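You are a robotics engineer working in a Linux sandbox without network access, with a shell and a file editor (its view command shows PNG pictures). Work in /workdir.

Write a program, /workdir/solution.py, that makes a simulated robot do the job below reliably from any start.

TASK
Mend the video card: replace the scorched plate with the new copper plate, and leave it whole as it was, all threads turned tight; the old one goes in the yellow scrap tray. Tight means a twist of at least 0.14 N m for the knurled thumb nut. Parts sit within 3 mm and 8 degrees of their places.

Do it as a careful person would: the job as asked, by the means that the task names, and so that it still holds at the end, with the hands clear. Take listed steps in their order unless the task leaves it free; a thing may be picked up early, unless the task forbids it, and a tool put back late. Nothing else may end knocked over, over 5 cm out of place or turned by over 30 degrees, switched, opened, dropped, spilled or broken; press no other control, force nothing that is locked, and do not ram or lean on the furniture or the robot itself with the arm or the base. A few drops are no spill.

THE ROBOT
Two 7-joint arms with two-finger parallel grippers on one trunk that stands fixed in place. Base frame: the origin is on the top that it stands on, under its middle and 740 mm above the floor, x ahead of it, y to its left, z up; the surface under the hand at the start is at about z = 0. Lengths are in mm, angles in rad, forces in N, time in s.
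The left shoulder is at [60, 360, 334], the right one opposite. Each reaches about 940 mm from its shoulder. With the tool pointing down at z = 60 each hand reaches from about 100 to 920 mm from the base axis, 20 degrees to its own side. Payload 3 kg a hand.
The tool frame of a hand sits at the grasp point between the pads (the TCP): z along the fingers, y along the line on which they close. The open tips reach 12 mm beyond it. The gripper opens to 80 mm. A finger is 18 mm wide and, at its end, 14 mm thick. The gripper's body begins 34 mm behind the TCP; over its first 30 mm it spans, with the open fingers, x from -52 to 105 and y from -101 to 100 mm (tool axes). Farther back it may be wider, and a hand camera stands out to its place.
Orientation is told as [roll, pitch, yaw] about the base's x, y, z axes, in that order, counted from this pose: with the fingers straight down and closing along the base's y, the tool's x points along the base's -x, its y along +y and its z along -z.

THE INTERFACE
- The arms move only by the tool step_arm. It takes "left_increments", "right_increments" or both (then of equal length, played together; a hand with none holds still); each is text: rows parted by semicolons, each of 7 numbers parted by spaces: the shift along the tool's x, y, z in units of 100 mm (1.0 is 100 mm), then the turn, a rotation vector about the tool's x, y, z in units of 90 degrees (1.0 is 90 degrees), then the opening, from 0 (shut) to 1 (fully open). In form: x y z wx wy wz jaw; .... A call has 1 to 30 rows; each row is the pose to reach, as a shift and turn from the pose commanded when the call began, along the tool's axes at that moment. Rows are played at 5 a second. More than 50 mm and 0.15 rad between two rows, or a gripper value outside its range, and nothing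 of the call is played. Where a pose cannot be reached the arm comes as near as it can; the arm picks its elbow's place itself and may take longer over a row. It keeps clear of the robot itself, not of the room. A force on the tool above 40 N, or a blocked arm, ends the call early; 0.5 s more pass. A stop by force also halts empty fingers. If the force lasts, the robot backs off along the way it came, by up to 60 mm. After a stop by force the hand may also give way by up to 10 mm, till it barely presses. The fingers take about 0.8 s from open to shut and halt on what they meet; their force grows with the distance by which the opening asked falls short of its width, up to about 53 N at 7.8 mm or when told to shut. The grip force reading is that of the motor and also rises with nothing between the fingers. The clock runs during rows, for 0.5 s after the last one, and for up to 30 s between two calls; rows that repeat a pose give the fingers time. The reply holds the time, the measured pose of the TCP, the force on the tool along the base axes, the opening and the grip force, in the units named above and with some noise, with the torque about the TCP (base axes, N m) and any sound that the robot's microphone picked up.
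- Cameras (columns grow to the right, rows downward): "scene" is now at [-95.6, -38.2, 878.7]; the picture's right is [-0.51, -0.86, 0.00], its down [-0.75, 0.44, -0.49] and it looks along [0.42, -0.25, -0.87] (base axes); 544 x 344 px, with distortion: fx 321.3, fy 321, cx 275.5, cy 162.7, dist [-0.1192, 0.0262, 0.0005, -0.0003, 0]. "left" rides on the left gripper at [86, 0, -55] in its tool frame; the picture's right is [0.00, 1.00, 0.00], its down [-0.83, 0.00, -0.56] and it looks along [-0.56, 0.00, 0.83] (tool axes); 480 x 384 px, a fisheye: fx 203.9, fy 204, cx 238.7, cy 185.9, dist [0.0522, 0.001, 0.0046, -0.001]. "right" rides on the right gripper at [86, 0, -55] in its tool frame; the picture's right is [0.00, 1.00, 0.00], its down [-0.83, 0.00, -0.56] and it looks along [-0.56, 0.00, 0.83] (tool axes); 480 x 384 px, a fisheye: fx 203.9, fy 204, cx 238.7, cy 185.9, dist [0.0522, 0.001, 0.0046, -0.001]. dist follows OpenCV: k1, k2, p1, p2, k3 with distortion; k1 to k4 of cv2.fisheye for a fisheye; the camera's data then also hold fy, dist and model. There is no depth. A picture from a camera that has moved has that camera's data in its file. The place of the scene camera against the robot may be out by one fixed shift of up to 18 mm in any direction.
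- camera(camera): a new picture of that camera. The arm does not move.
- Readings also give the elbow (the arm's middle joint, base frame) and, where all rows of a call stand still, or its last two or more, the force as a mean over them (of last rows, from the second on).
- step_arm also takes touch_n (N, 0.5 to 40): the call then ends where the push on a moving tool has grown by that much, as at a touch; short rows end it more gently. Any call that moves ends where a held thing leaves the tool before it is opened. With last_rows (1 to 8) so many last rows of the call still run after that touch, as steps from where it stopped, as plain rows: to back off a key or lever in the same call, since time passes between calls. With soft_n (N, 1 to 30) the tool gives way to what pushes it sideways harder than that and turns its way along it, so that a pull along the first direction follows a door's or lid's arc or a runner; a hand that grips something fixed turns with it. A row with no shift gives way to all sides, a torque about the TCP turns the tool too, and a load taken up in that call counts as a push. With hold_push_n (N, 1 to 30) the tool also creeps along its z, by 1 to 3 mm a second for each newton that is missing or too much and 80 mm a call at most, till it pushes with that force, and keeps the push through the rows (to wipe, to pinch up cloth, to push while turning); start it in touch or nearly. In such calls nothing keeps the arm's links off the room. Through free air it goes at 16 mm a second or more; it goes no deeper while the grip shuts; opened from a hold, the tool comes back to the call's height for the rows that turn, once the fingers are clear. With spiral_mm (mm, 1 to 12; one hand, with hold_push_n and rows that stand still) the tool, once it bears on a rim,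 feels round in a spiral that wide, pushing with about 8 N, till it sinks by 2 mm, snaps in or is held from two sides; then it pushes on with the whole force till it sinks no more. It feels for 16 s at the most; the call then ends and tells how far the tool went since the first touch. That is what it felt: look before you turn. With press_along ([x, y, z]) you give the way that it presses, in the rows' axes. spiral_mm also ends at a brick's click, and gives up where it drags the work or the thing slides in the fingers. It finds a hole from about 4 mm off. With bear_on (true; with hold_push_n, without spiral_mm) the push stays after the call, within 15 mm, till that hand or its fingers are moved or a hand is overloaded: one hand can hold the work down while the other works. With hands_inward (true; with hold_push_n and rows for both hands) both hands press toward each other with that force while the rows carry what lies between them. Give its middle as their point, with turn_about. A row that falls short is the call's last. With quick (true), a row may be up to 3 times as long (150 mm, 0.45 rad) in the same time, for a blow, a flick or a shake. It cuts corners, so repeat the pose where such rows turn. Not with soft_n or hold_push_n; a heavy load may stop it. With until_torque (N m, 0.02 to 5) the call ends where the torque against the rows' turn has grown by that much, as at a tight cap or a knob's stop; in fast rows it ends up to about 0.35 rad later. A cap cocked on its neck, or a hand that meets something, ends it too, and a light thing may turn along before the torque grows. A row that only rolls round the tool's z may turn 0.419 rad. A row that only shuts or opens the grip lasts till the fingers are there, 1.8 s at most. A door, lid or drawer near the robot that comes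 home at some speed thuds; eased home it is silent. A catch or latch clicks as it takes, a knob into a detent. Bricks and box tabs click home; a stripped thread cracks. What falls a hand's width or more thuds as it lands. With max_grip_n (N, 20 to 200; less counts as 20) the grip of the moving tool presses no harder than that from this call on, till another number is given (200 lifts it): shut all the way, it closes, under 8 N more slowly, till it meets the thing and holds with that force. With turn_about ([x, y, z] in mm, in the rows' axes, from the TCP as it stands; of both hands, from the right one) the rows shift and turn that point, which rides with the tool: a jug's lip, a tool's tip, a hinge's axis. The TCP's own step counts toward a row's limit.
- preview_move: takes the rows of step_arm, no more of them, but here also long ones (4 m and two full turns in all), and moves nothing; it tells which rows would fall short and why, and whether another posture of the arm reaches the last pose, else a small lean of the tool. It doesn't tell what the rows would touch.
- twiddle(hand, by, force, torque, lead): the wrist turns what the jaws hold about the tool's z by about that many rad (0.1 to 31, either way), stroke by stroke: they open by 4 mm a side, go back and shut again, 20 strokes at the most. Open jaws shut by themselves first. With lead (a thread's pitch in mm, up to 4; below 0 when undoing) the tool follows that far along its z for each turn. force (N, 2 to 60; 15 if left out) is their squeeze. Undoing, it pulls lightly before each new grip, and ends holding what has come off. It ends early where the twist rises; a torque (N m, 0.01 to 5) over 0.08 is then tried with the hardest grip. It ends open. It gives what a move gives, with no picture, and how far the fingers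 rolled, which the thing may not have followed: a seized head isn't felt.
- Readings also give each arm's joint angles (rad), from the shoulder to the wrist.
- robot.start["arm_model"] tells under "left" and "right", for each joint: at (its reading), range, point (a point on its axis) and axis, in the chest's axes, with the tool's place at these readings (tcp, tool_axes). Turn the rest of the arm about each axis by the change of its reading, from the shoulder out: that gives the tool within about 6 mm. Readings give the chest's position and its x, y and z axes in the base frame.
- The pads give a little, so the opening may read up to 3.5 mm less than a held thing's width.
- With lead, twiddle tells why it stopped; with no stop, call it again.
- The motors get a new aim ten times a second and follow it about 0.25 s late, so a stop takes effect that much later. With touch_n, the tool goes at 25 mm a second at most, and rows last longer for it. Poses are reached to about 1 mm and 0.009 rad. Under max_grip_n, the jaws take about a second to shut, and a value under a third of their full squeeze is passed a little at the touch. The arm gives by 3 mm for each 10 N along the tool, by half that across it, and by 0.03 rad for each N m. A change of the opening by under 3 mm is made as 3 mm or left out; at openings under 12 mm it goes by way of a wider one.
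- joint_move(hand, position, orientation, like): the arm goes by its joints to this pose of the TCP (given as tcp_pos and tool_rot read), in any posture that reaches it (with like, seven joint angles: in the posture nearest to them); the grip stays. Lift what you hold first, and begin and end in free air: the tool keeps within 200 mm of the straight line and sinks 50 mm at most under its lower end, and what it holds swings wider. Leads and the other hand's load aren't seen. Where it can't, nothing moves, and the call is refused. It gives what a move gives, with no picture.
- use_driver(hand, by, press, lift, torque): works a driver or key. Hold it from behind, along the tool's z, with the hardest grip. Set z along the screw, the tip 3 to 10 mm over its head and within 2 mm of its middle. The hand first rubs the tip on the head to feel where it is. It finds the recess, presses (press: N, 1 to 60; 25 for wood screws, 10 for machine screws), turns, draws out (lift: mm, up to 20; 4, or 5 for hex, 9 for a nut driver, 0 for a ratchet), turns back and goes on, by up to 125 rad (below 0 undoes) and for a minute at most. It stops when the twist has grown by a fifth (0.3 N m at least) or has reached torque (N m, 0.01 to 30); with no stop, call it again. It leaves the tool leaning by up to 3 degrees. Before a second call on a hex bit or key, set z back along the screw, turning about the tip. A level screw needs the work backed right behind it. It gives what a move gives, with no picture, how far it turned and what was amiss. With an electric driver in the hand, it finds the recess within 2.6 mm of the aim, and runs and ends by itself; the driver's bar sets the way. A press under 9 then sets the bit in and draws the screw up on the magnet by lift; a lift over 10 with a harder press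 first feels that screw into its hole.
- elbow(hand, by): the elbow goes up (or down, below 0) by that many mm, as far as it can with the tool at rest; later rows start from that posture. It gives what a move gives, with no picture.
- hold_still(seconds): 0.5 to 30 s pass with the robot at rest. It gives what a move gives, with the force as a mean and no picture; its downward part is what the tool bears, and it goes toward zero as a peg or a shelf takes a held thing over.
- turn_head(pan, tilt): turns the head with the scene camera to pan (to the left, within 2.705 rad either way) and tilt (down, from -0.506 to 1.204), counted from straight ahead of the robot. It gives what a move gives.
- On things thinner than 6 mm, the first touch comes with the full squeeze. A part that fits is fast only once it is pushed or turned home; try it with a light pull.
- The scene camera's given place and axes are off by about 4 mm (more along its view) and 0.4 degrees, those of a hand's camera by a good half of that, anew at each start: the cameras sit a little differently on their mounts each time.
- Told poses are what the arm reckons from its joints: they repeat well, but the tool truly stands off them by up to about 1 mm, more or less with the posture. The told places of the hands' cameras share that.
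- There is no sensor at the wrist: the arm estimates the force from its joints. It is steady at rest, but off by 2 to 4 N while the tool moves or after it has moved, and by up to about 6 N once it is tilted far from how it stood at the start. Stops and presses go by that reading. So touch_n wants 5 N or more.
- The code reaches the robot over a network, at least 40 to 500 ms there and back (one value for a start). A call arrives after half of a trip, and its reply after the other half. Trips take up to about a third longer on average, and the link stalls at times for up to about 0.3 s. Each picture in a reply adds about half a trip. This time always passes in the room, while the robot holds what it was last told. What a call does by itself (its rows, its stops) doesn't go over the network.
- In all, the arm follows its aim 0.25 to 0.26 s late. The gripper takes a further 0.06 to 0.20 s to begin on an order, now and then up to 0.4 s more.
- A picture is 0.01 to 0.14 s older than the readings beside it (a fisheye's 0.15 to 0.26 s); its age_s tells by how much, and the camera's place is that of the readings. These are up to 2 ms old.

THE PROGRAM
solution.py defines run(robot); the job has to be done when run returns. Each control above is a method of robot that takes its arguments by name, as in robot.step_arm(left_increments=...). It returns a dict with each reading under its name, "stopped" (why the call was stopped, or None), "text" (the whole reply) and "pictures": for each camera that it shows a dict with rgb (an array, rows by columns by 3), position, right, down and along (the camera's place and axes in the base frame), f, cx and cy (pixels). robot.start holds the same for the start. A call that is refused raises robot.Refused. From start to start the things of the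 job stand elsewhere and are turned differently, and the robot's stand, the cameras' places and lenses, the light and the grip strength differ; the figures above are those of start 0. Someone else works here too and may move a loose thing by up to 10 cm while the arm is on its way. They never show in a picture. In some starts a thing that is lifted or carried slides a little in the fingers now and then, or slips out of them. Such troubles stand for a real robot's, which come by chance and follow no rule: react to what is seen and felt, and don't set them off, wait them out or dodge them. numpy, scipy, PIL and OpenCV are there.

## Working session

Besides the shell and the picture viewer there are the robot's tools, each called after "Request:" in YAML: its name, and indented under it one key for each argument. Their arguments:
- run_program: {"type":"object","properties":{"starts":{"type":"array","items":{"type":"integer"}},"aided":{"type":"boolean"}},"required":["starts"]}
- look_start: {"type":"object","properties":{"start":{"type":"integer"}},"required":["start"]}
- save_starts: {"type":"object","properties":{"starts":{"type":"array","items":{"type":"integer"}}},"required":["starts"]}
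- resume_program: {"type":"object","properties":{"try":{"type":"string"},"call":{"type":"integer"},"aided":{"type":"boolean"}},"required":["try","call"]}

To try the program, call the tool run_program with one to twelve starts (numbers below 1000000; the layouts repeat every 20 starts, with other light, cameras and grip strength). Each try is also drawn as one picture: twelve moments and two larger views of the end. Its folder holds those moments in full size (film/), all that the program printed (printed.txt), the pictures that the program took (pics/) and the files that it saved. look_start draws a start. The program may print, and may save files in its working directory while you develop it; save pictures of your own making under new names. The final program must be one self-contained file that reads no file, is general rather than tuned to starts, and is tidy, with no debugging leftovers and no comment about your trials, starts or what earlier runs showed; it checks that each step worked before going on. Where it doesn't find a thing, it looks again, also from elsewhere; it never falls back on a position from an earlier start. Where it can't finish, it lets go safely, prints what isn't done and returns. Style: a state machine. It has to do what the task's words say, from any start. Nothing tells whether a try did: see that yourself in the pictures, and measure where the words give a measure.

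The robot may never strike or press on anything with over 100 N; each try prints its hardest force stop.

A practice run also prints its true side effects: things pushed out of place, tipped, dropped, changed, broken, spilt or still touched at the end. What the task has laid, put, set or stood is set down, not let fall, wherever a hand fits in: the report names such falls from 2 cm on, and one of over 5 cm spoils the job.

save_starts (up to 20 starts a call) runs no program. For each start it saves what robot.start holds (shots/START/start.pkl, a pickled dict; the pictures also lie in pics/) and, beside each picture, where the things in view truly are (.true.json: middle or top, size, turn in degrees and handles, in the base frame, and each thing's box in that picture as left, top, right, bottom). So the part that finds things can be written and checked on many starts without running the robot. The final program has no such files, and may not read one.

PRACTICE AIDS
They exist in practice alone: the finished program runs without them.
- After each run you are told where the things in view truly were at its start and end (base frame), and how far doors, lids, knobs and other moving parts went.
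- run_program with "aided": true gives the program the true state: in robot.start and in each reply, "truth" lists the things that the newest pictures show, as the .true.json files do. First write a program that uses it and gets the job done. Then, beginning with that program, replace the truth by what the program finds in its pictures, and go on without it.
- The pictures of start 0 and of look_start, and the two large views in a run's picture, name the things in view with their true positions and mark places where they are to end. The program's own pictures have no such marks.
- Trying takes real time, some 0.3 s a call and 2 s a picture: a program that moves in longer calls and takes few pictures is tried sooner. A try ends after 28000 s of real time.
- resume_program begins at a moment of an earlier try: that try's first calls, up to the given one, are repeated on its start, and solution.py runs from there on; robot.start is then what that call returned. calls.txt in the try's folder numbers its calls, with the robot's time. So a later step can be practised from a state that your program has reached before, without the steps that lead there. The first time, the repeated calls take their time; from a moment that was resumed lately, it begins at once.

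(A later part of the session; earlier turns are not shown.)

View /workdir/tmp/sc0.png

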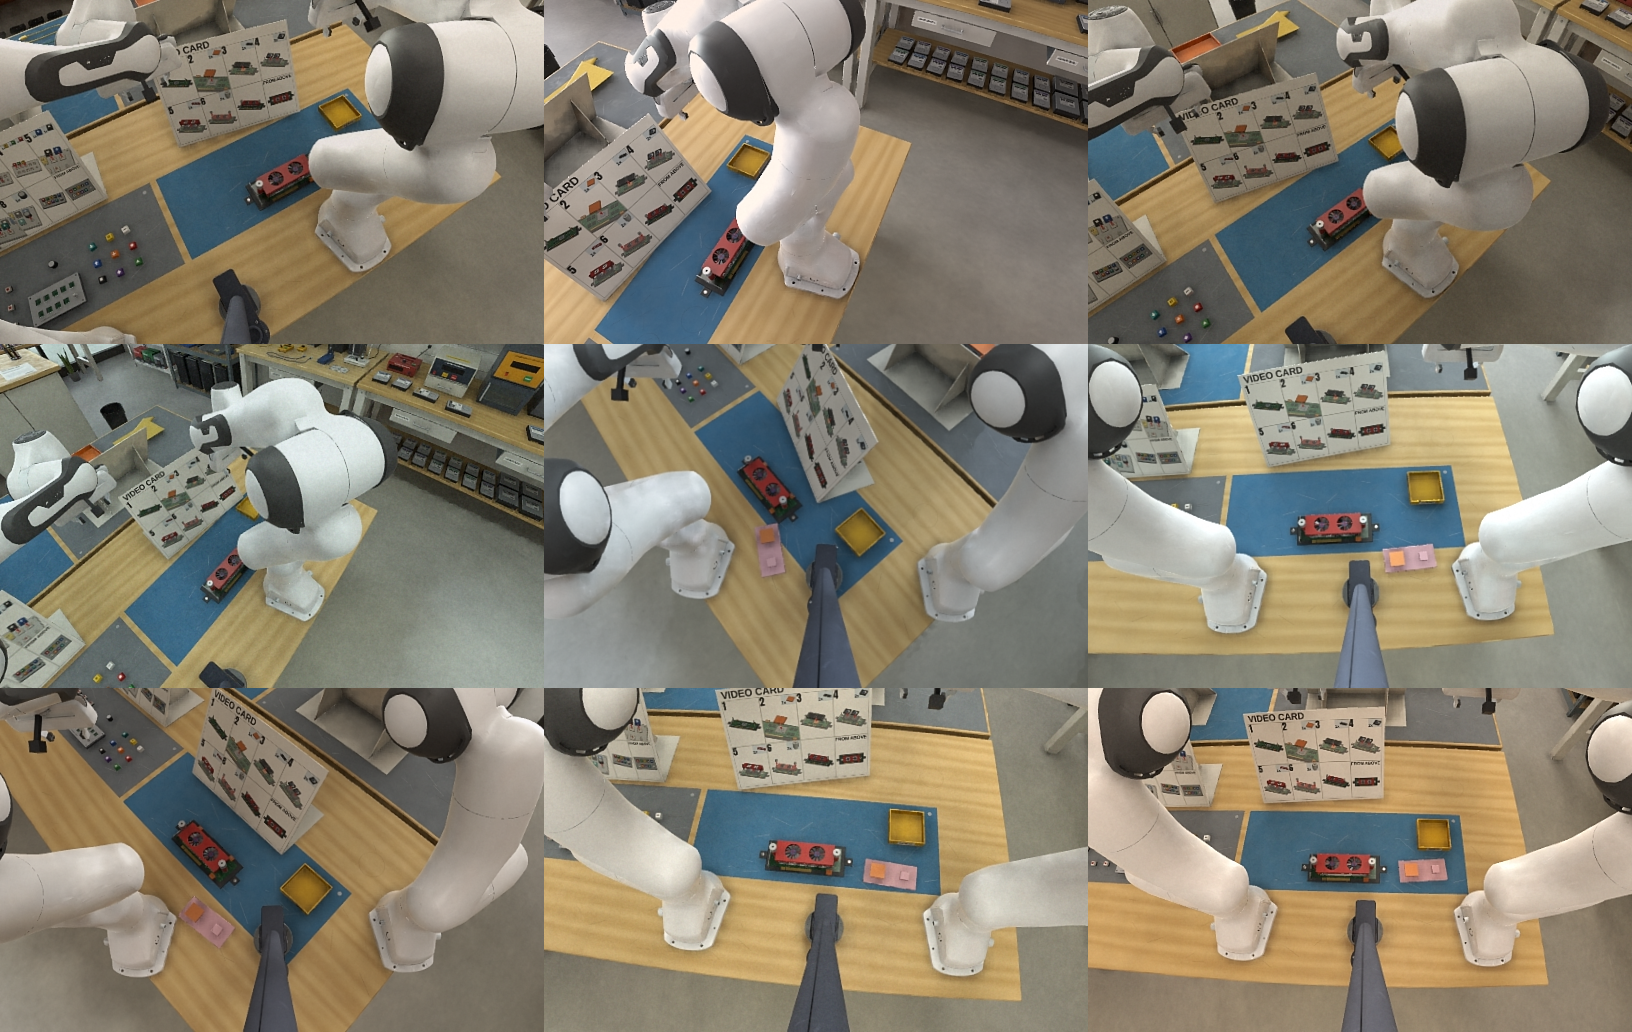

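View /workdir/tmp/sc1.png

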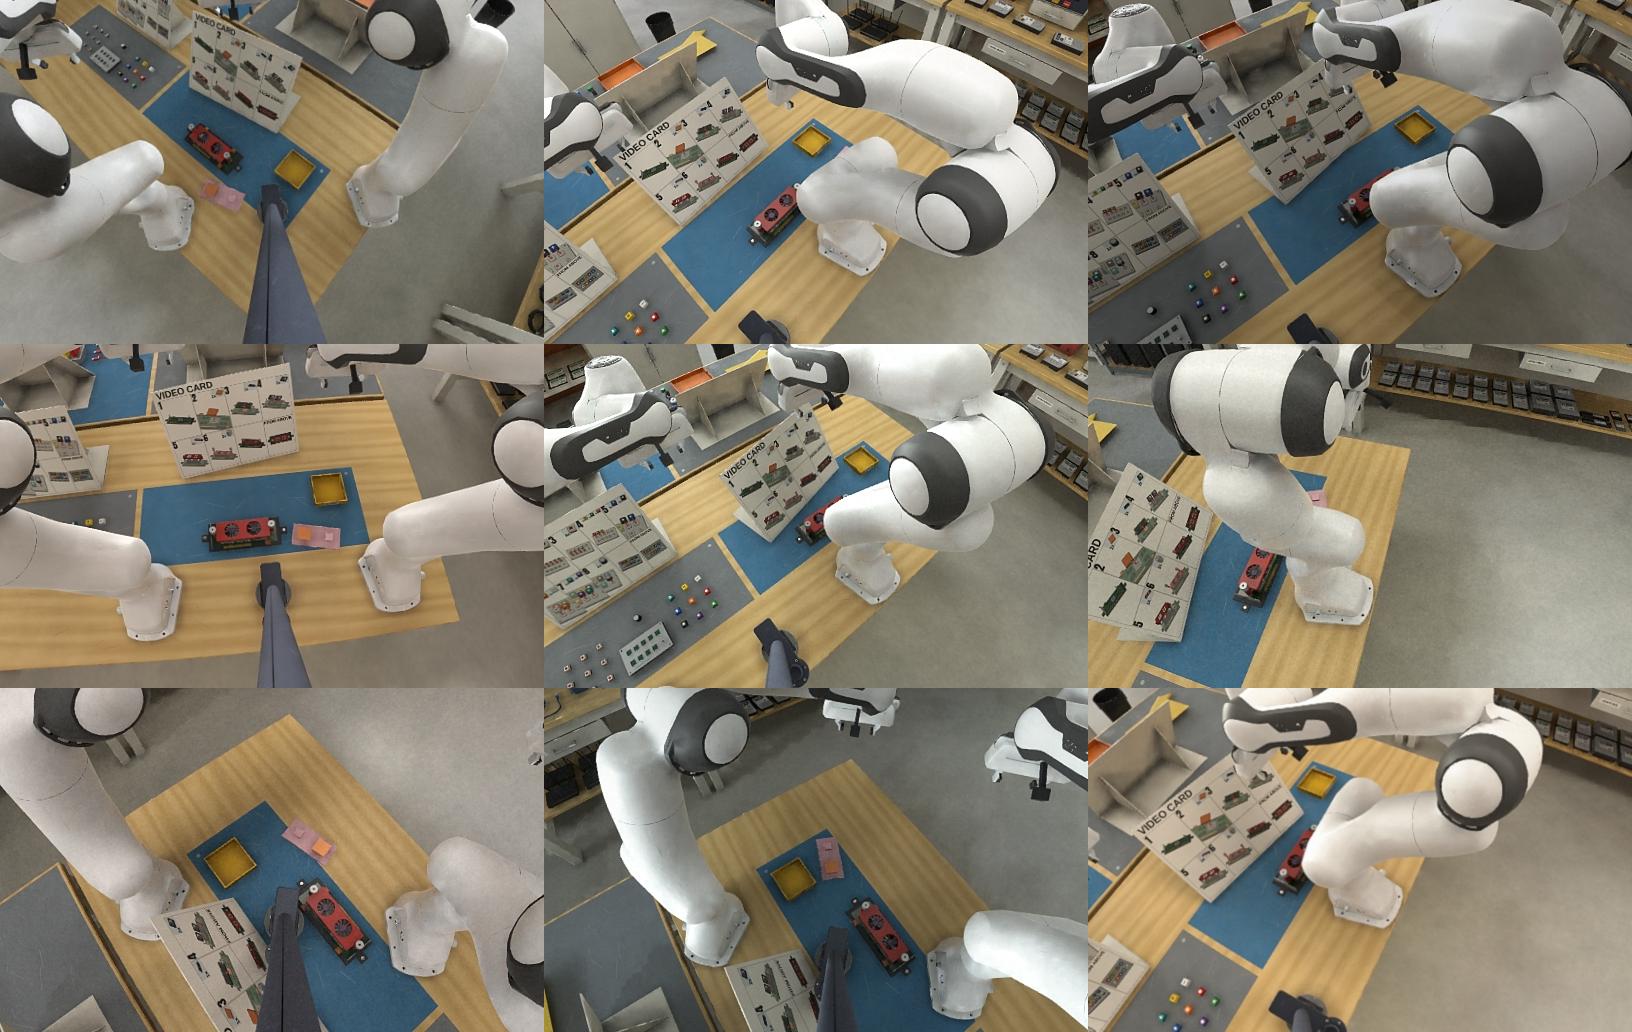

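Request:
look_start:
  start: 15

```text
clock: 0.0
left_tcp_pos: [523.4, -55.6, 357.0]
left_tool_rot: [0.0, 0.0, 0.0]
left_force: [0.0, 0.0, 0.0]
left_moment: [0.0, 0.01, 0.0]
left_grip_width: 80.0
left_grip_force: 0.1
left_joint angles: [0.586, 0.213, 0.159, 1.731, -0.037, 1.201, 0.756]
left_elbow: [174.0, 267.9, 625.9]
right_tcp_pos: [331.2, -504.4, 366.2]
right_tool_rot: [0.0, 0.002, 0.002]
right_force: [0.0, 0.0, 0.0]
right_moment: [0.0, 0.0, -0.01]
right_grip_width: 80.0
right_grip_force: 0.0
right_joint angles: [-0.449, -0.808, -0.033, 2.69, -0.026, 1.262, -0.466]
right_elbow: [-96.1, -288.0, 612.0]
chest position: [0.0, 0.1, 334.1]
chest axes: [[1.0, 0.0002, 0.0], [-0.0002, 1.0, 0.0], [0.0, 0.0, 1.0]]
head pan, tilt: [0.129, 1.232]
pictures: runs/002_start15/pics/000_scene.png, runs/002_start15/pics/000_right.png, runs/002_start15/pics/000_left.png
```

Request:
look_start:
  start: 4

```text
clock: 0.0
left_tcp_pos: [375.8, 461.7, 321.8]
left_tool_rot: [0.0, 0.0, 0.0]
left_force: [-0.1, 0.1, -0.1]
left_moment: [0.0, -0.01, 0.0]
left_grip_width: 80.1
left_grip_force: 0.0
left_joint angles: [-0.328, -0.682, 0.016, 2.73, 0.012, 1.094, -0.321]
left_elbow: [-67.9, 314.9, 631.0]
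right_tcp_pos: [556.8, 59.6, 307.8]
right_tool_rot: [0.0, 0.0, 0.0]
right_force: [0.0, 0.0, 0.0]
right_moment: [0.01, -0.01, 0.01]
right_grip_width: 80.1
right_grip_force: 0.0
right_joint angles: [0.634, 0.33, 0.077, 1.688, -0.028, 1.124, 0.719]
right_elbow: [201.1, -248.1, 606.0]
chest position: [-0.1, 0.1, 334.1]
chest axes: [[1.0, -0.0002, 0.0], [0.0002, 1.0, 0.0], [0.0, 0.0, 1.0]]
head pan, tilt: [0.094, 1.22]
pictures: runs/003_start4/pics/000_scene.png, runs/003_start4/pics/000_right.png, runs/003_start4/pics/000_left.png
```

View /workdir/runs/002_start15/pics/000_scene.png

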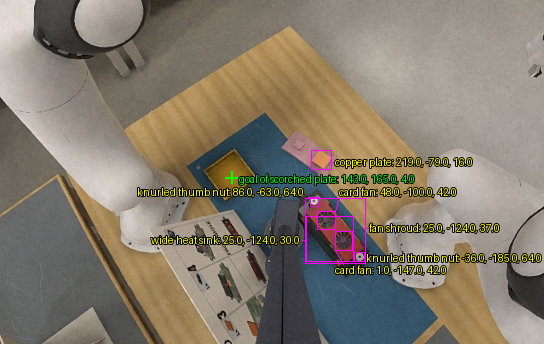

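View /workdir/runs/003_start4/pics/000_scene.png

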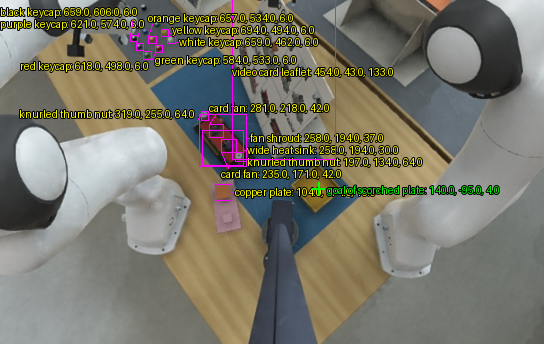

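```bash
cd /workdir; python3 -c "
import cv2,numpy as np
a=cv2.imread('shots/0/pics/000_left.png')[::-1,::-1]
cv2.imwrite('tmp/a.png',cv2.resize(a[40:330,200:480],None,fx=4,fy=4,interpolation=cv2.INTER_CUBIC))
a=[cv2.resize(cv2.imread(f'shots/{i}/pics/000_scene.png'),None,fx=2.5,fy=2.5,interpolation=cv2.INTER_CUBIC) for i in (15,16)]
cv2.imwrite('tmp/b.png',np.vstack(a))
"
```

```text
(no output)
```

View /workdir/tmp/a.png

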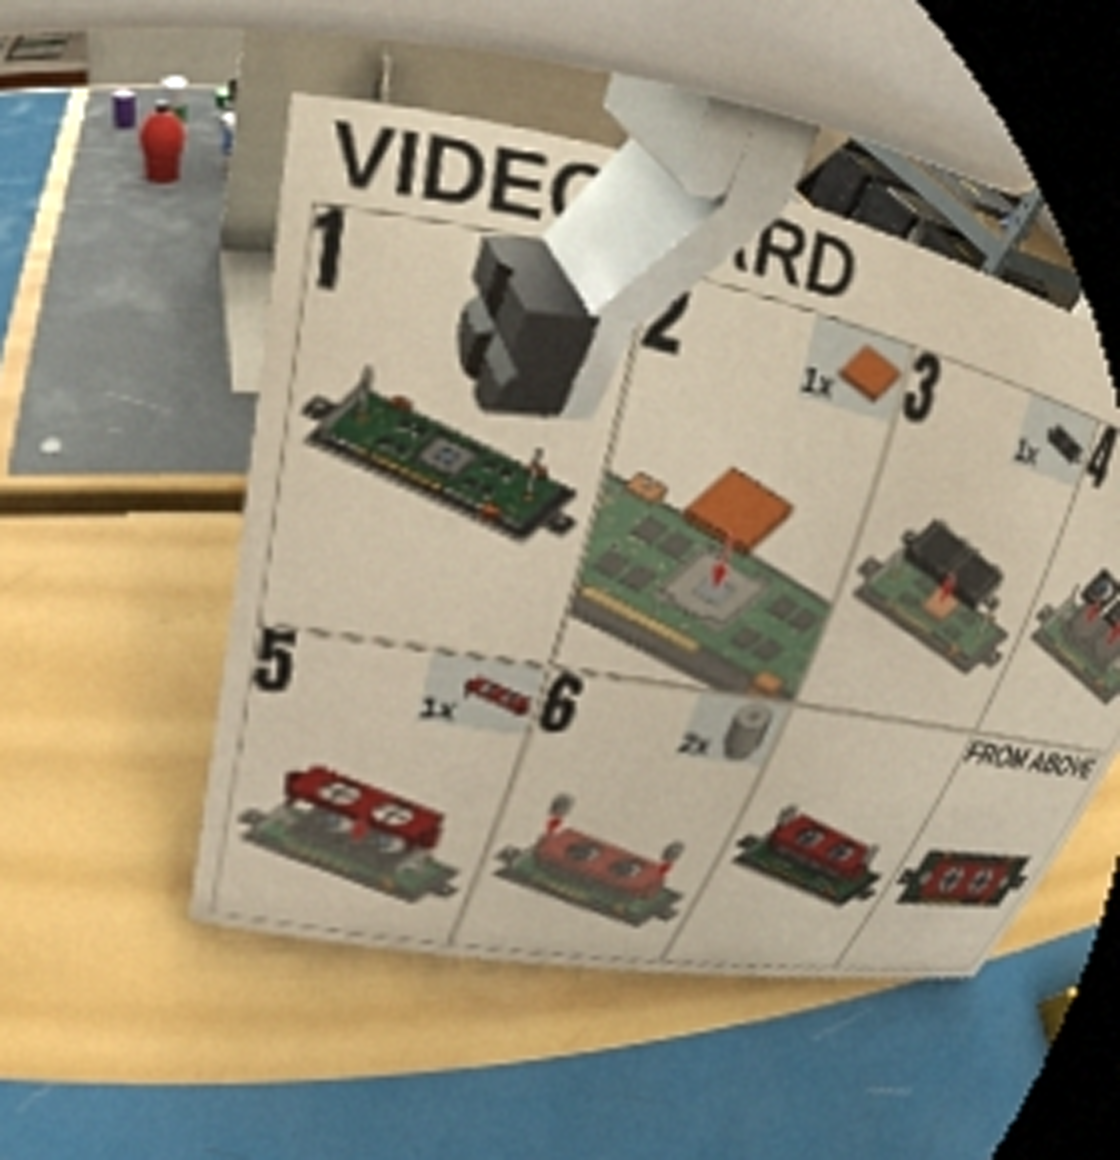

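View /workdir/tmp/b.png

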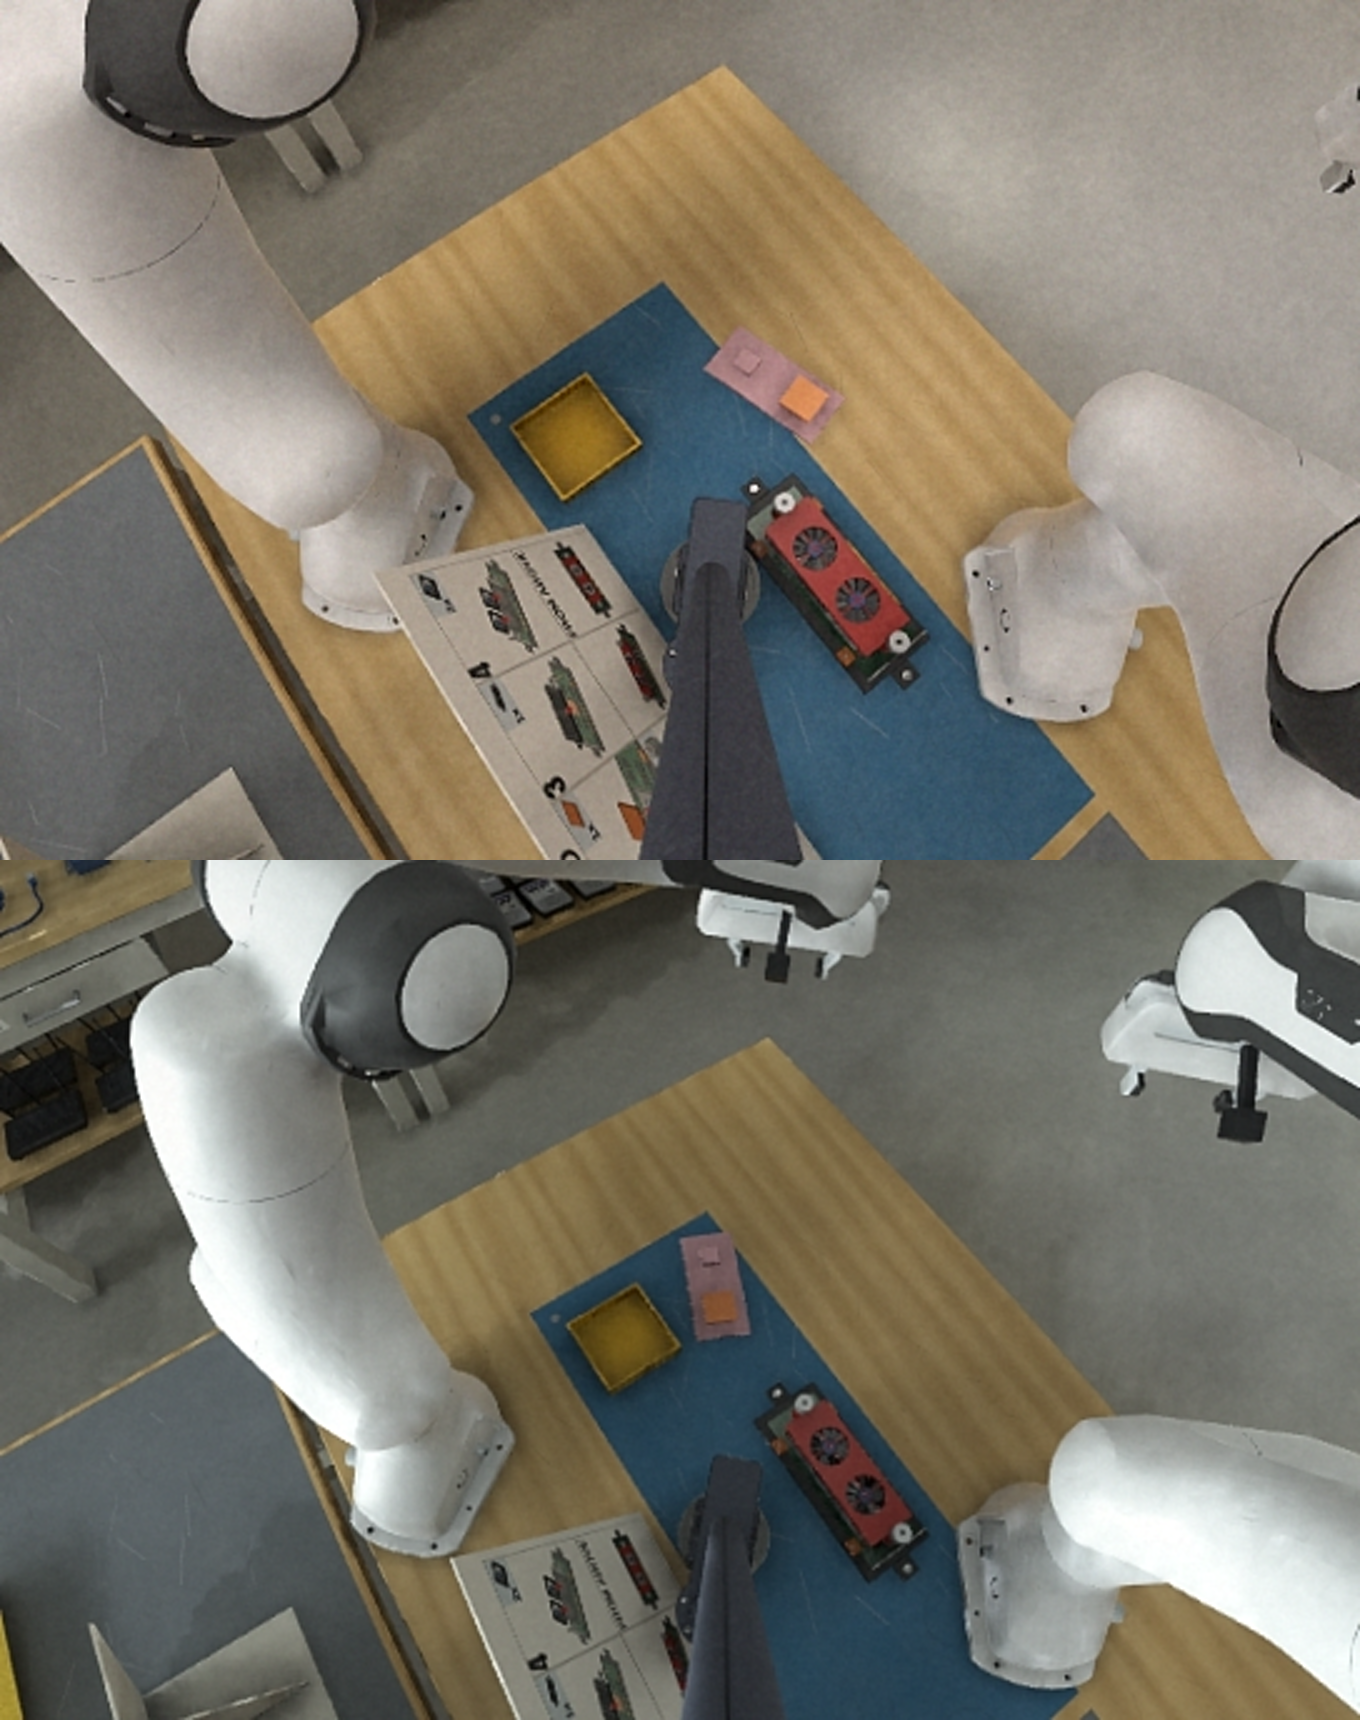

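```bash
cd /workdir; mkdir -p dev; cat > dev/base.py <<'EOF'
import math, pickle, json
import numpy as np, cv2
from scipy.spatial.transform import Rotation as Rot

R0 = np.diag([-1.0, 1.0, -1.0])
def rz(a):
    c, s = math.cos(a), math.sin(a)
    return np.array([[c, -s, 0], [s, c, 0], [0, 0, 1.0]])
def rpy2R(r): return Rot.from_euler('xyz', r).as_matrix() @ R0
def R2rpy(R): return Rot.from_matrix(R @ R0).as_euler('xyz')
def down(yaw): return rz(yaw) @ R0

class Cam:
    def __init__(s, p):
        s.pos = np.array(p['position'], float)
        M = np.array([p['right'], p['down'], p['along']], float)
        u, _, vt = np.linalg.svd(M); s.R = u @ vt
        s.f = np.array([p['f'], p.get('fy', p['f'])]); s.c = np.array([p['cx'], p['cy']])
        s.d = np.array(p['dist'], float); s.fish = p['model'] == 'fisheye'
        s.rgb = p.get('rgb')
    def proj(s, P):
        P = np.asarray(P, float); q = (P - s.pos) @ s.R.T
        if s.fish:
            r = np.hypot(q[..., 0], q[..., 1]) + 1e-12; t = np.arctan2(r, q[..., 2]); t2 = t * t
            k = t * (1 + t2 * (s.d[0] + t2 * (s.d[1] + t2 * (s.d[2] + t2 * s.d[3])))) / r
            return q[..., :2] * k[..., None] * s.f + s.c
        x, y = q[..., 0] / q[..., 2], q[..., 1] / q[..., 2]; r2 = x * x + y * y
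        k1, k2, p1, p2, k3 = s.d; k = 1 + r2 * (k1 + r2 * (k2 + r2 * k3))
        return np.stack([x * k + 2 * p1 * x * y + p2 * (r2 + 2 * x * x), y * k + p1 * (r2 + 2 * y * y) + 2 * p2 * x * y], -1) * s.f + s.c
    def ray(s, uv):
        uv = np.asarray(uv, float); m = (uv - s.c) / s.f
        if s.fish:
            td = np.hypot(m[..., 0], m[..., 1]) + 1e-12; t = td.copy()
            for _ in range(12):
                t2 = t * t; t = td / (1 + t2 * (s.d[0] + t2 * (s.d[1] + t2 * (s.d[2] + t2 * s.d[3]))))
            d = np.concatenate([m * (np.sin(t) / td)[..., None], np.cos(t)[..., None]], -1)
        else:
            K = np.eye(3); n = cv2.undistortPoints(m.reshape(-1, 1, 2), K, s.d).reshape(m.shape)
            d = np.concatenate([n, np.ones(n.shape[:-1] + (1,))], -1); d /= np.linalg.norm(d, axis=-1, keepdims=True)
        return d @ s.R
    def hit(s, uv, z):
        d = s.ray(uv); return s.pos + d * ((z - s.pos[2]) / d[..., 2])[..., None]
EOF
python3 -c "
import sys; sys.path.insert(0,'dev')
from base import *
for i,uv in ((15,(283,232)),(16,(289,271)),(5,(272,248)),(7,(281,245))):
    s=pickle.load(open(f'shots/{i}/start.pkl','rb')); c=Cam(s['pictures']['scene'])
    print(i,c.pos,c.hit(uv,0))
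for i in range(20):
    s=pickle.load(open(f'shots/{i}/start.pkl','rb')); p=s['pictures']; print(i,p['scene']['position'],s['head pan, tilt'],p['scene']['f'],p['left']['f'],p['left']['cx'],p['left']['cy'],p['left']['dist'],p['right']['f'],p['right']['cx'])
"
```

```text
15 [-100.7    7.6  867.2] [8.38441067 1.40350517 0.        ]
16 [-90.8  14.4 875.1] [-2.61717245 -7.11331175  0.        ]
5 [-94.6  -3.  871.1] [11.77376606  1.87189747  0.        ]
7 [-98.5   5.9 868.5] [-8.10049898 -0.1949108   0.        ]
0 [-95.6 -38.2 878.7] [-0.534, 1.065] 321.3 203.9 238.7 185.9 [ 0.0522  0.001   0.0046 -0.001 ] 203.9 238.7
1 [-123.8  -77.2  889.1] [-1.131, 0.932] 331.5 203.9 238.7 185.9 [ 0.0522  0.001   0.0046 -0.001 ] 203.9 238.7
2 [-96.3 -53.4 886.8] [-0.696, 0.96] 318.5 203.9 238.7 185.9 [ 0.0522  0.001   0.0046 -0.001 ] 203.9 238.7
3 [-109.1  -70.9  891.6] [-0.949, 0.904] 251.9 203.9 238.7 185.9 [ 0.0522  0.001   0.0046 -0.001 ] 203.9 238.7
4 [-99.2   5.8 868. ] [0.094, 1.22] 302.3 203.9 238.7 185.9 [ 0.0522  0.001   0.0046 -0.001 ] 203.9 238.7
5 [-94.6  -3.  871.1] [-0.047, 1.173] 302.9 203.9 238.7 185.9 [ 0.0522  0.001   0.0046 -0.001 ] 203.9 238.7
6 [-95.1  -1.  870.6] [-0.016, 1.178] 314.1 203.9 238.7 185.9 [ 0.0522  0.001   0.0046 -0.001 ] 203.9 238.7
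7 [-98.5   5.9 868.5] [0.096, 1.213] 317.2 203.9 238.7 185.9 [ 0.0522  0.001   0.0046 -0.001 ] 203.9 238.7
8 [-95.9   1.4 870.1] [0.023, 1.187] 287.2 203.9 238.7 185.9 [ 0.0522  0.001   0.0046 -0.001 ] 203.9 238.7
9 [-102.3   -6.1  866.1] [-0.106, 1.251] 248.4 203.9 238.7 185.9 [ 0.0522  0.001   0.0046 -0.001 ] 203.9 238.7
10 [-106.1  -61.6  885.4] [-0.852, 0.977] 287.3 203.9 238.7 185.9 [ 0.0522  0.001   0.0046 -0.001 ] 203.9 238.7
11 [-95.4 -51.6 886.3] [-0.674, 0.965] 318.4 203.9 238.7 185.9 [ 0.0522  0.001   0.0046 -0.001 ] 203.9 238.7
12 [-94.3  -7.1 871.6] [-0.106, 1.164] 289.3 203.9 238.7 185.9 [ 0.0522  0.001   0.0046 -0.001 ] 203.9 238.7
13 [-99.2 -49.8 882. ] [-0.686, 1.019] 274.5 203.9 238.7 185.9 [ 0.0522  0.001   0.0046 -0.001 ] 203.9 238.7
14 [-138.7  -80.4  886.9] [-1.312, 0.96] 318.9 203.9 238.7 185.9 [ 0.0522  0.001   0.0046 -0.001 ] 203.9 238.7
15 [-100.7    7.6  867.2] [0.129, 1.232] 319.9 203.9 238.7 185.9 [ 0.0522  0.001   0.0046 -0.001 ] 203.9 238.7
16 [-90.8  14.4 875.1] [0.206, 1.112] 288.6 203.9 238.7 185.9 [ 0.0522  0.001   0.0046 -0.001 ] 203.9 238.7
17 [-126.9  -67.2  878.7] [-1.114, 1.063] 303.5 203.9 238.7 185.9 [ 0.0522  0.001   0.0046 -0.001 ] 203.9 238.7
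18 [-95.5 -45.  882. ] [-0.607, 1.019] 309.9 203.9 238.7 185.9 [ 0.0522  0.001   0.0046 -0.001 ] 203.9 238.7
19 [-90.4 -17.8 875.9] [-0.25, 1.1] 249.9 203.9 238.7 185.9 [ 0.0522  0.001   0.0046 -0.001 ] 203.9 238.7
```

```bash
cd /workdir; cat > dev/mv.py <<'EOF'

class Arm:
    def __init__(s, robot, hand):
        s.robot, s.hand = robot, hand
        s.r = robot.start
        s.jaw = min(1.0, s.r[hand + '_grip_width'] / 80)
        s.sync()
    def sync(s):
        s.p = np.array(s.r[s.hand + '_tcp_pos'], float); s.R = rpy2R(s.r[s.hand + '_tool_rot'])
    def rows(s, way, step=40.0, astep=0.14):
        out = []; p, R = s.p, s.R
        for (q, Q, jaw) in way:
            q = np.asarray(q, float)
            w = Rot.from_matrix(R.T @ Q).as_rotvec()
            n = max(1, math.ceil(np.linalg.norm(q - p) / step), math.ceil(np.linalg.norm(w) / astep))
            for i in range(1, n + 1):
                out.append((p + (q - p) * i / n, R @ Rot.from_rotvec(w * i / n).as_matrix(), jaw))
            p, R = q, Q
        return out
    def text(s, rows):
        return '; '.join(' '.join('%.5f' % v for v in [*(s.R.T @ (p - s.p) / 100), *(Rot.from_matrix(s.R.T @ R).as_rotvec() / (math.pi / 2)), j]) for p, R, j in rows)
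    def go(s, p=None, R=None, jaw=None, step=40.0, astep=0.14, hold=0, **kw):
        p = s.p if p is None else np.asarray(p, float); R = s.R if R is None else R
        if jaw is not None: s.jaw = jaw
        rows = s.rows([(p, R, s.jaw)], step, astep); rows += [rows[-1]] * hold
        while rows:
            part, rows = rows[:30], rows[30:]
            s.r = s.robot.step_arm(**{s.hand + '_increments': s.text(part)}, **kw)
            s.p, s.R = part[-1][0], part[-1][1]
            if s.r['stopped']:
                print('STOP', s.r['stopped']); s.sync(); break
        return s.r
    def jm(s, p, R, like=None):
        kw = {} if like is None else {'like': [float(v) for v in like]}
        s.r = s.robot.joint_move(hand=s.hand, position=[float(v) for v in p], orientation=[float(v) for v in R2rpy(R)], **kw)
        s.p, s.R = np.asarray(p, float), R
        return s.r
    def show(s, tag=''):
        h = s.hand; r = s.r
        print(tag, 't', r['clock'], 'cmd', s.p.round(1), R2rpy(s.R).round(3), 'is', r[h + '_tcp_pos'], r[h + '_tool_rot'], 'F', r[h + '_force'], 'M', r[h + '_moment'], 'w', r[h + '_grip_width'], r[h + '_grip_force'], 'q', r[h + '_joint angles'])

LOG = []
def snap(robot, cam, tag=''):
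    r = robot.camera(camera=cam)
    LOG.append((tag, cam, r))
    pickle.dump(LOG, open('log.pkl', 'wb'))
    return r
EOF
cat > dev/ex1.py <<'EOF'

def run(robot):
    a = Arm(robot, 'right')
    c = np.array([195, 70, 0.0])
    a.go([380, -183, 335]); print(a.r['text']); print(a.r.keys(), list(a.r.get('pictures', {})))
    def view(pos, yaw, tag):
        a.go(pos, down(yaw), hold=2); a.show(tag); return snap(robot, 'right', tag)
    r = view([250, 70, 250], 0, 'high'); print(r['text']); print(r.keys())
    view([200, 70, 130], 0, 'mid')
    view([215, 70, 100], 0, 'low')
    view([215, 130, 100], 0, 'low')
    view([215, 10, 100], 0, 'low')
    view([260, 70, 100], 0, 'low')
    view([195, 70, 110], 0.8, 'low')
    view([195, 70, 110], 1.57, 'low')
    view([195, 10, 110], 1.57, 'low')
    view([195, 130, 110], 1.57, 'low')
    view([195, 70, 110], 2.4, 'low')
    view([195, 70, 110], 3.14, 'low')
    view([215, 70, 110], 3.14, 'low')
    view([260, 70, 120], 3.14, 'low')
    view([260, 70, 250], 3.14, 'low')
    print(robot.preview_move(right_increments='0 0 1 0 0 0 1')['text'])
EOF
cat dev/base.py dev/mv.py dev/ex1.py > solution.py
```

```text
(no output)
```

Request:
run_program:
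  starts: [7]
  aided: true

```text
start 7: the program ran to its end; ended at 34 s after 32 calls; force stops 0; side effects: none; picture: runs/004_start7/film.png
truly, at the start (base frame, mm): copper plate middle [172.0, -136.0, 16.0], turned -95.0 degrees; wide heat sink middle [195.0, 70.0, 30.0], turned -90.0 degrees; card fan middle [195.0, 103.0, 42.0], turned -90.0 degrees; card fan middle [195.0, 37.0, 42.0], turned -90.0 degrees; fan shroud middle [195.0, 70.0, 37.0], turned -90.0 degrees; knurled thumb nut middle [195.0, 156.0, 64.0], turned -90.0 degrees; knurled thumb nut middle [195.0, -16.0, 64.0], turned -90.0 degrees; yellow scrap tray top [316.0, -218.0, 4.0], turned 90.0 degrees; video card leaflet middle [541.0, 123.0, 133.0], turned -77.0 degrees; yellow scrap tray middle [316.0, -218.0, 12.0], turned -90.0 degrees; screen care kit leaflet middle [901.0, 60.0, 133.0], turned 90.0 degrees
truly, at the end (base frame, mm): copper plate middle [172.0, -136.0, 16.0], turned -95.0 degrees; wide heat sink middle [195.0, 70.0, 30.0], turned -90.0 degrees; card fan middle [195.0, 103.0, 42.0], turned -90.0 degrees; card fan middle [195.0, 37.0, 42.0], turned -90.0 degrees; fan shroud middle [195.0, 70.0, 37.0], turned -90.0 degrees; knurled thumb nut middle [195.0, 156.0, 64.0], turned -90.0 degrees; knurled thumb nut middle [195.0, -16.0, 64.0], turned -90.0 degrees; yellow scrap tray top [316.0, -218.0, 4.0], turned 90.0 degrees; video card leaflet middle [541.0, 123.0, 133.0], turned -77.0 degrees; plate holder middle [169.0, -175.0, 7.0], turned -95.0 degrees; yellow scrap tray middle [316.0, -218.0, 12.0], turned -90.0 degrees; screen care kit leaflet middle [901.0, 60.0, 133.0], turned 90.0 degrees
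0, 0.0, 0.0] F [-0.1, 1.1, 0.1] M [-0.15, -0.12, 0.03] w 80.0 0.0 q [0.565, 0.25, 0.606, 2.532, -0.346, 0.426, 1.473]
low t 9.9 cmd [215. 130. 100.] [0. 0. 0.] is [214.9, 129.8, 99.5] [0.0, 0.0, 0.0] F [0.3, 1.4, 1.2] M [-0.16, -0.1, -0.05] w 80.0 0.1 q [0.665, 0.375, 0.562, 2.335, -0.405, 0.518, 1.55]
low t 11.9 cmd [215.  10. 100.] [0. 0. 0.] is [214.9, 9.7, 99.4] [0.0, 0.0, 0.0] F [0.9, 1.1, 2.2] M [-0.14, 0.07, 0.02] w 80.0 0.0 q [0.475, 0.11, 0.658, 2.719, -0.201, 0.34, 1.318]
low t 13.7 cmd [260.  70. 100.] [0. 0. 0.] is [259.8, 69.8, 99.6] [0.0, 0.0, 0.0] F [-1.2, 1.5, 0.8] M [-0.13, -0.19, 0.02] w 80.0 0.0 q [0.527, 0.279, 0.562, 2.475, -0.346, 0.45, 1.382]
low t 16.3 cmd [195.  70. 110.] [0.  0.  0.8] is [194.7, 69.4, 110.2] [-0.002, 0.003, 0.802] F [-0.2, 0.8, 0.4] M [-0.05, -0.23, 0.06] w 80.0 0.1 q [0.436, 0.225, 0.775, 2.552, -0.361, 0.457, 0.723]
low t 19.0 cmd [195.  70. 110.] [0.   0.   1.57] is [194.8, 69.2, 110.1] [-0.004, 0.003, 1.571] F [0.5, 0.1, 0.4] M [0.0, -0.02, 0.0] w 80.0 0.0 q [0.274, 0.274, 0.92, 2.543, -0.494, 0.482, 0.052]
low t 20.8 cmd [195.  10. 110.] [0.   0.   1.57] is [194.7, 10.2, 109.3] [-0.004, 0.003, 1.569] F [0.4, 0.6, 0.1] M [-0.11, 0.05, 0.03] w 80.0 0.1 q [0.054, 0.089, 1.119, 2.742, -0.236, 0.372, -0.178]
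low t 22.8 cmd [195. 130. 110.] [0.   0.   1.57] is [195.0, 129.3, 109.3] [-0.004, 0.003, 1.569] F [0.5, 0.7, 1.3] M [-0.11, -0.01, 0.01] w 80.0 0.0 q [0.431, 0.422, 0.824, 2.34, -0.585, 0.586, 0.145]
low t 25.4 cmd [195.  70. 110.] [0.  0.  2.4] is [194.8, 70.0, 110.0] [0.0, 0.002, 2.403] F [-0.6, 0.3, 0.4] M [-0.07, -0.1, 0.05] w 80.0 0.0 q [0.094, 0.374, 1.08, 2.524, -0.679, 0.539, -0.653]
low t 28.1 cmd [195.  70. 110.] [0.   0.   3.14] is [194.7, 70.1, 109.6] [-0.002, 0.004, 3.14] F [-0.2, 0.7, 0.8] M [-0.13, -0.09, 0.08] w 80.0 0.0 q [-0.012, 0.476, 1.175, 2.508, -0.841, 0.607, -1.281]
low t 29.7 cmd [215.  70. 110.] [0.   0.   3.14] is [214.8, 69.6, 109.9] [-0.002, 0.004, 3.14] F [-0.7, 0.5, 1.3] M [-0.16, -0.14, 0.06] w 80.0 0.0 q [-0.035, 0.487, 1.161, 2.487, -0.843, 0.618, -1.323]
low t 31.5 cmd [260.  70. 120.] [0.   0.   3.14] is [260.2, 69.2, 120.0] [-0.002, 0.002, 3.14] F [-0.7, 0.7, 0.7] M [-0.09, -0.19, -0.07] w 80.0 0.0 q [-0.11, 0.504, 1.168, 2.435, -0.812, 0.661, -1.438]
low t 33.7 cmd [260.  70. 250.] [0.   0.   3.14] is [259.7, 69.5, 250.0] [-0.002, 0.002, 3.14] F [-0.2, 1.6, 0.9] M [-0.23, -0.12, -0.02] w 80.0 0.0 q [-0.625, 0.494, 1.799, 2.395, -0.6, 0.958, -1.564]
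every row is in reach
```

```bash
cd /workdir; ls runs/004_start7 runs/004_start7/pics | head -70; head -c 3500 runs/004_start7/printed.txt; head -5 runs/004_start7/calls.txt
```

```text
runs/004_start7:
calls.txt
film
film.png
log.pkl
pics
printed.txt
solution.py

runs/004_start7/pics:
000_left.json
000_left.png
000_right.json
000_right.png
000_scene.json
000_scene.png
003_right.json
003_right.png
006_right.json
006_right.png
008_right.json
008_right.png
010_right.json
010_right.png
013_right.json
013_right.png
015_right.json
015_right.png
017_right.json
017_right.png
020_right.json
020_right.png
022_right.json
022_right.png
024_right.json
024_right.png
027_right.json
027_right.png
029_right.json
029_right.png
031_right.json
031_right.png
034_right.json
034_right.png
036_right.json
036_right.png
clock: 1.6
left_tcp_pos: [612.9, 190.3, 363.5]
left_tool_rot: [0.0, 0.002, 0.0]
left_force: [-0.1, -0.1, 0.0]
left_moment: [-0.04, -0.03, -0.02]
left_grip_width: 80.0
left_grip_force: 0.1
left_joint angles: [0.22, 0.072, 0.08, 1.899, -0.007, 1.175, 0.302]
left_elbow: [159.9, 331.0, 643.0]
right_tcp_pos: [379.5, -183.3, 334.9]
right_tool_rot: [0.0, -0.002, 0.0]
right_force: [0.5, 0.6, 0.6]
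right_moment: [-0.01, -0.11, 0.13]
right_grip_width: 80.0
right_grip_force: 0.0
right_joint angles: [0.33, -0.583, 0.162, 2.62, 0.099, 1.098, 0.421]
right_elbow: [-44.0, -382.1, 642.9]
right joints allow a turn about the tool's z of: [2.269, -5.061]
chest position: [-0.1, -0.1, 334.2]
chest axes: [[1.0, -0.0001, 0.0], [0.0001, 1.0, 0.0], [0.0, 0.0, 1.0]]
head pan, tilt: [0.096, 1.213]
dict_keys(['stopped', 'text', 'clock', 'left_tcp_pos', 'left_tool_rot', 'left_force', 'left_moment', 'left_grip_width', 'left_grip_force', 'left_joint angles', 'left_elbow', 'right_tcp_pos', 'right_tool_rot', 'right_force', 'right_moment', 'right_grip_width', 'right_grip_force', 'right_joint angles', 'right_elbow', "right joints allow a turn about the tool's z of", 'chest position', 'chest axes', 'head pan, tilt', 'truth', 'pictures']) []
high t 4.3 cmd [250.  70. 250.] [0. 0. 0.] is [249.8, 70.1, 249.4] [0.0, 0.0, 0.0] F [-0.2, 1.2, 1.4] M [-0.21, -0.11, 0.18] w 80.0 0.1 q [0.49, -0.15, 0.661, 2.436, 0.124, 0.827, 1.061]
taken
dict_keys(['stopped', 'text', 'taken', 'truth', 'pictures'])
mid t 6.5 cmd [200.  70. 130.] [0. 0. 0.] is [199.5, 69.4, 129.7] [0.0, 0.0, 0.0] F [-0.8, 1.0, 0.2] M [-0.11, -0.17, -0.01] w 80.0 0.0 q [0.532, 0.134, 0.698, 2.56, -0.187, 0.483, 1.391]
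low t 8.1 cmd [215.  70. 100.] [0. 0. 0.] is [214.8, 69.9, 99.1] [0.0, 0.0, 0.0] F [-0.1, 1.1, 0.1] M [-0.15, -0.12, 0.03] w 80.0 0.0 q [0.565, 0.25, 0.606, 2.532, -0.346, 0.426, 1.473]
low t 9.9 cmd [215. 130. 100.] [0. 0. 0.] is [214.9, 129.8, 99.5] [0.0, 0.0, 0.0] F [0.3, 1.4, 1.2] M [-0.16, -0.1, -0.05] w 80.0 0.1 q [0.665, 0.375, 0.562, 2.335, -0.405, 0.518, 1.55]
low t 11.9 cmd [215.  10. 100.] [0. 0. 0.] is [214.9, 9.7, 99.4] [0.0, 0.0, 0.0] F [0.9, 1.1, 2.2] M [-0.14, 0.07, 0.02] w 80.0 0.0 q [0.475, 0.11, 0.658, 2.719, -0.201, 0.34, 1.318]
low t 13.7 cmd [260.  70. 100.] [0. 0. 0.] is [259.8, 69.8, 99.6] [0.0, 0.0, 0.0] F [-1.2, 1.5, 0.8] M [-0.13, -0.19, 0.02] w 80.0 0.0 q [0.527, 0.279, 0.562, 2.475, -0.346, 0.45, 1.382]
low t 16.3 cmd [195.  70. 110.] [0.  0.  0.8] is [194.7, 69.4, 110.2] [-0.002, 0.003, 0.802] F [-0.2, 0.8, 0.4] M [-0.05, -0.23, 0.06] w 80.0 0.1 q [0.436, 0.225, 0.775, 2.552, -0.361, 0.457, 0.723]
low t 19.0 cmd [195.  70. 110.] [0.   0.   1.57] is [194.8, 69.2, 110.1] [-0.004, 0.003, 1.571] F [0.5, 0.1, 0.4] M [0.0, -0.02, 0.0] w 80.0 0.0 q [0.274, 0.274, 0.92, 2.543, -0.494, 0.482, 0.052]
low t 20.8 cmd [195.  10. 110.] [0.   0.   1.57] is [194.7, 10.2, 109.3] [-0.004, 0.003, 1.569] F [0.4, 0.6, 0.1] M [-0.11, 0.05, 0.03] w 80.0 0.1 q [0.054, 0.089, 1.119, 2.742, -0.236, 0.372, -0.178]
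low t 22.8 cmd [195. 130. 110.] [0.   0.   1.57] is [195.0, 129.3, 109.3] [-0.004, 0.003, 1.569] F [0.5, 0.7, 1.3] M [-0.11, -0.01, 0.01] w 80.0 0.0 q [0.431, 0.422, 0.824, 2.34, -0.585, 0.586, 0.145]
low t 25.4 cmd [195.  70. 110.] [0.  0.  2.4] is [194.8, 70.0, 110.0] [0.0, 0.002, 2.403] F [-0.6, 0.3, 0.4] M [-0.07, -0.1, 0.05] w 80.0 0.0 q [0.094, 0.374, 1.08, 2.524, -0.679, 0.539, -0.653]
low t 28.1 cmd [195.  70. 110.] [0.   0.   3.14] is [194.7, 70.1, 109.6] [-0.002, 0.004, 3.14] F [-01 1.6 s step_arm
2 4.3 s step_arm
3 4.5 s camera
4 6.5 s step_arm
5 6.7 s camera
```

View /workdir/runs/004_start7/film.png

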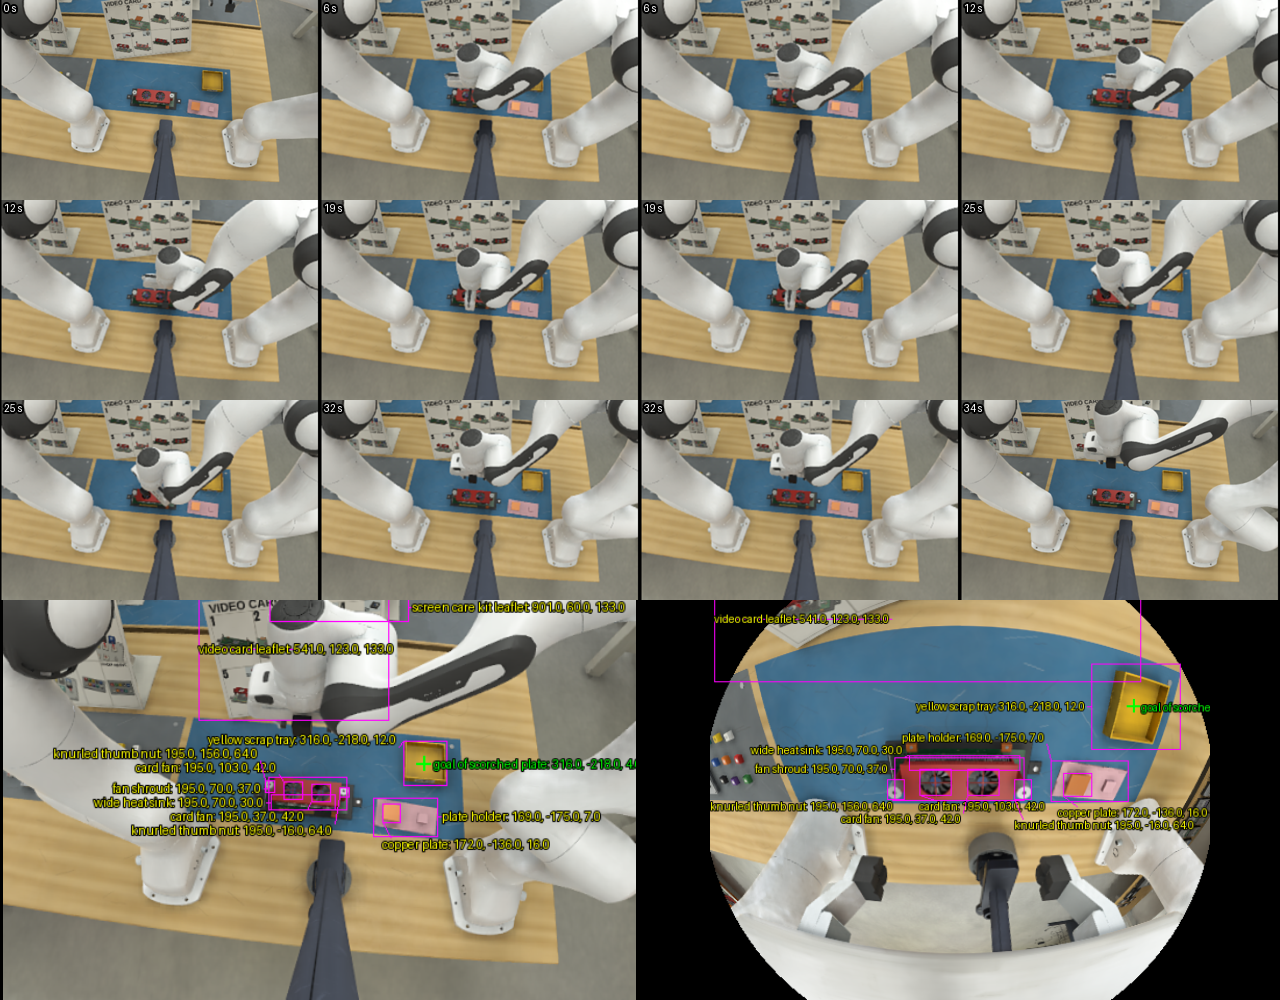

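```bash
cd /workdir; cat > dev/mont.py <<'EOF'
import sys,cv2,numpy as np
# usage: mont.py out scale cols crop(x0,y0,x1,y1|-) files...
out,sc,cols,crop=sys.argv[1],float(sys.argv[2]),int(sys.argv[3]),sys.argv[4]
ims=[]
for f in sys.argv[5:]:
    a=cv2.imread(f)
    if crop!='-':
        x0,y0,x1,y1=map(int,crop.split(',')); a=a[y0:y1,x0:x1]
    a=cv2.resize(a,None,fx=sc,fy=sc,interpolation=cv2.INTER_CUBIC if sc>1 else cv2.INTER_AREA)
    cv2.putText(a,f.split('/')[-1][:-4],(3,14),0,0.5,(0,255,255),1)
    ims.append(a)
h=max(a.shape[0] for a in ims); w=max(a.shape[1] for a in ims)
ims=[cv2.copyMakeBorder(a,0,h-a.shape[0],0,w-a.shape[1],0) for a in ims]
while len(ims)%cols: ims.append(np.zeros_like(ims[0]))
cv2.imwrite(out,np.vstack([np.hstack(ims[i:i+cols]) for i in range(0,len(ims),cols)]))
EOF
P=runs/004_start7/pics; python3 dev/mont.py tmp/a.png 1.7 2 - $P/008_right.png $P/015_right.png $P/022_right.png $P/031_right.png
```

```text
(no output)
```

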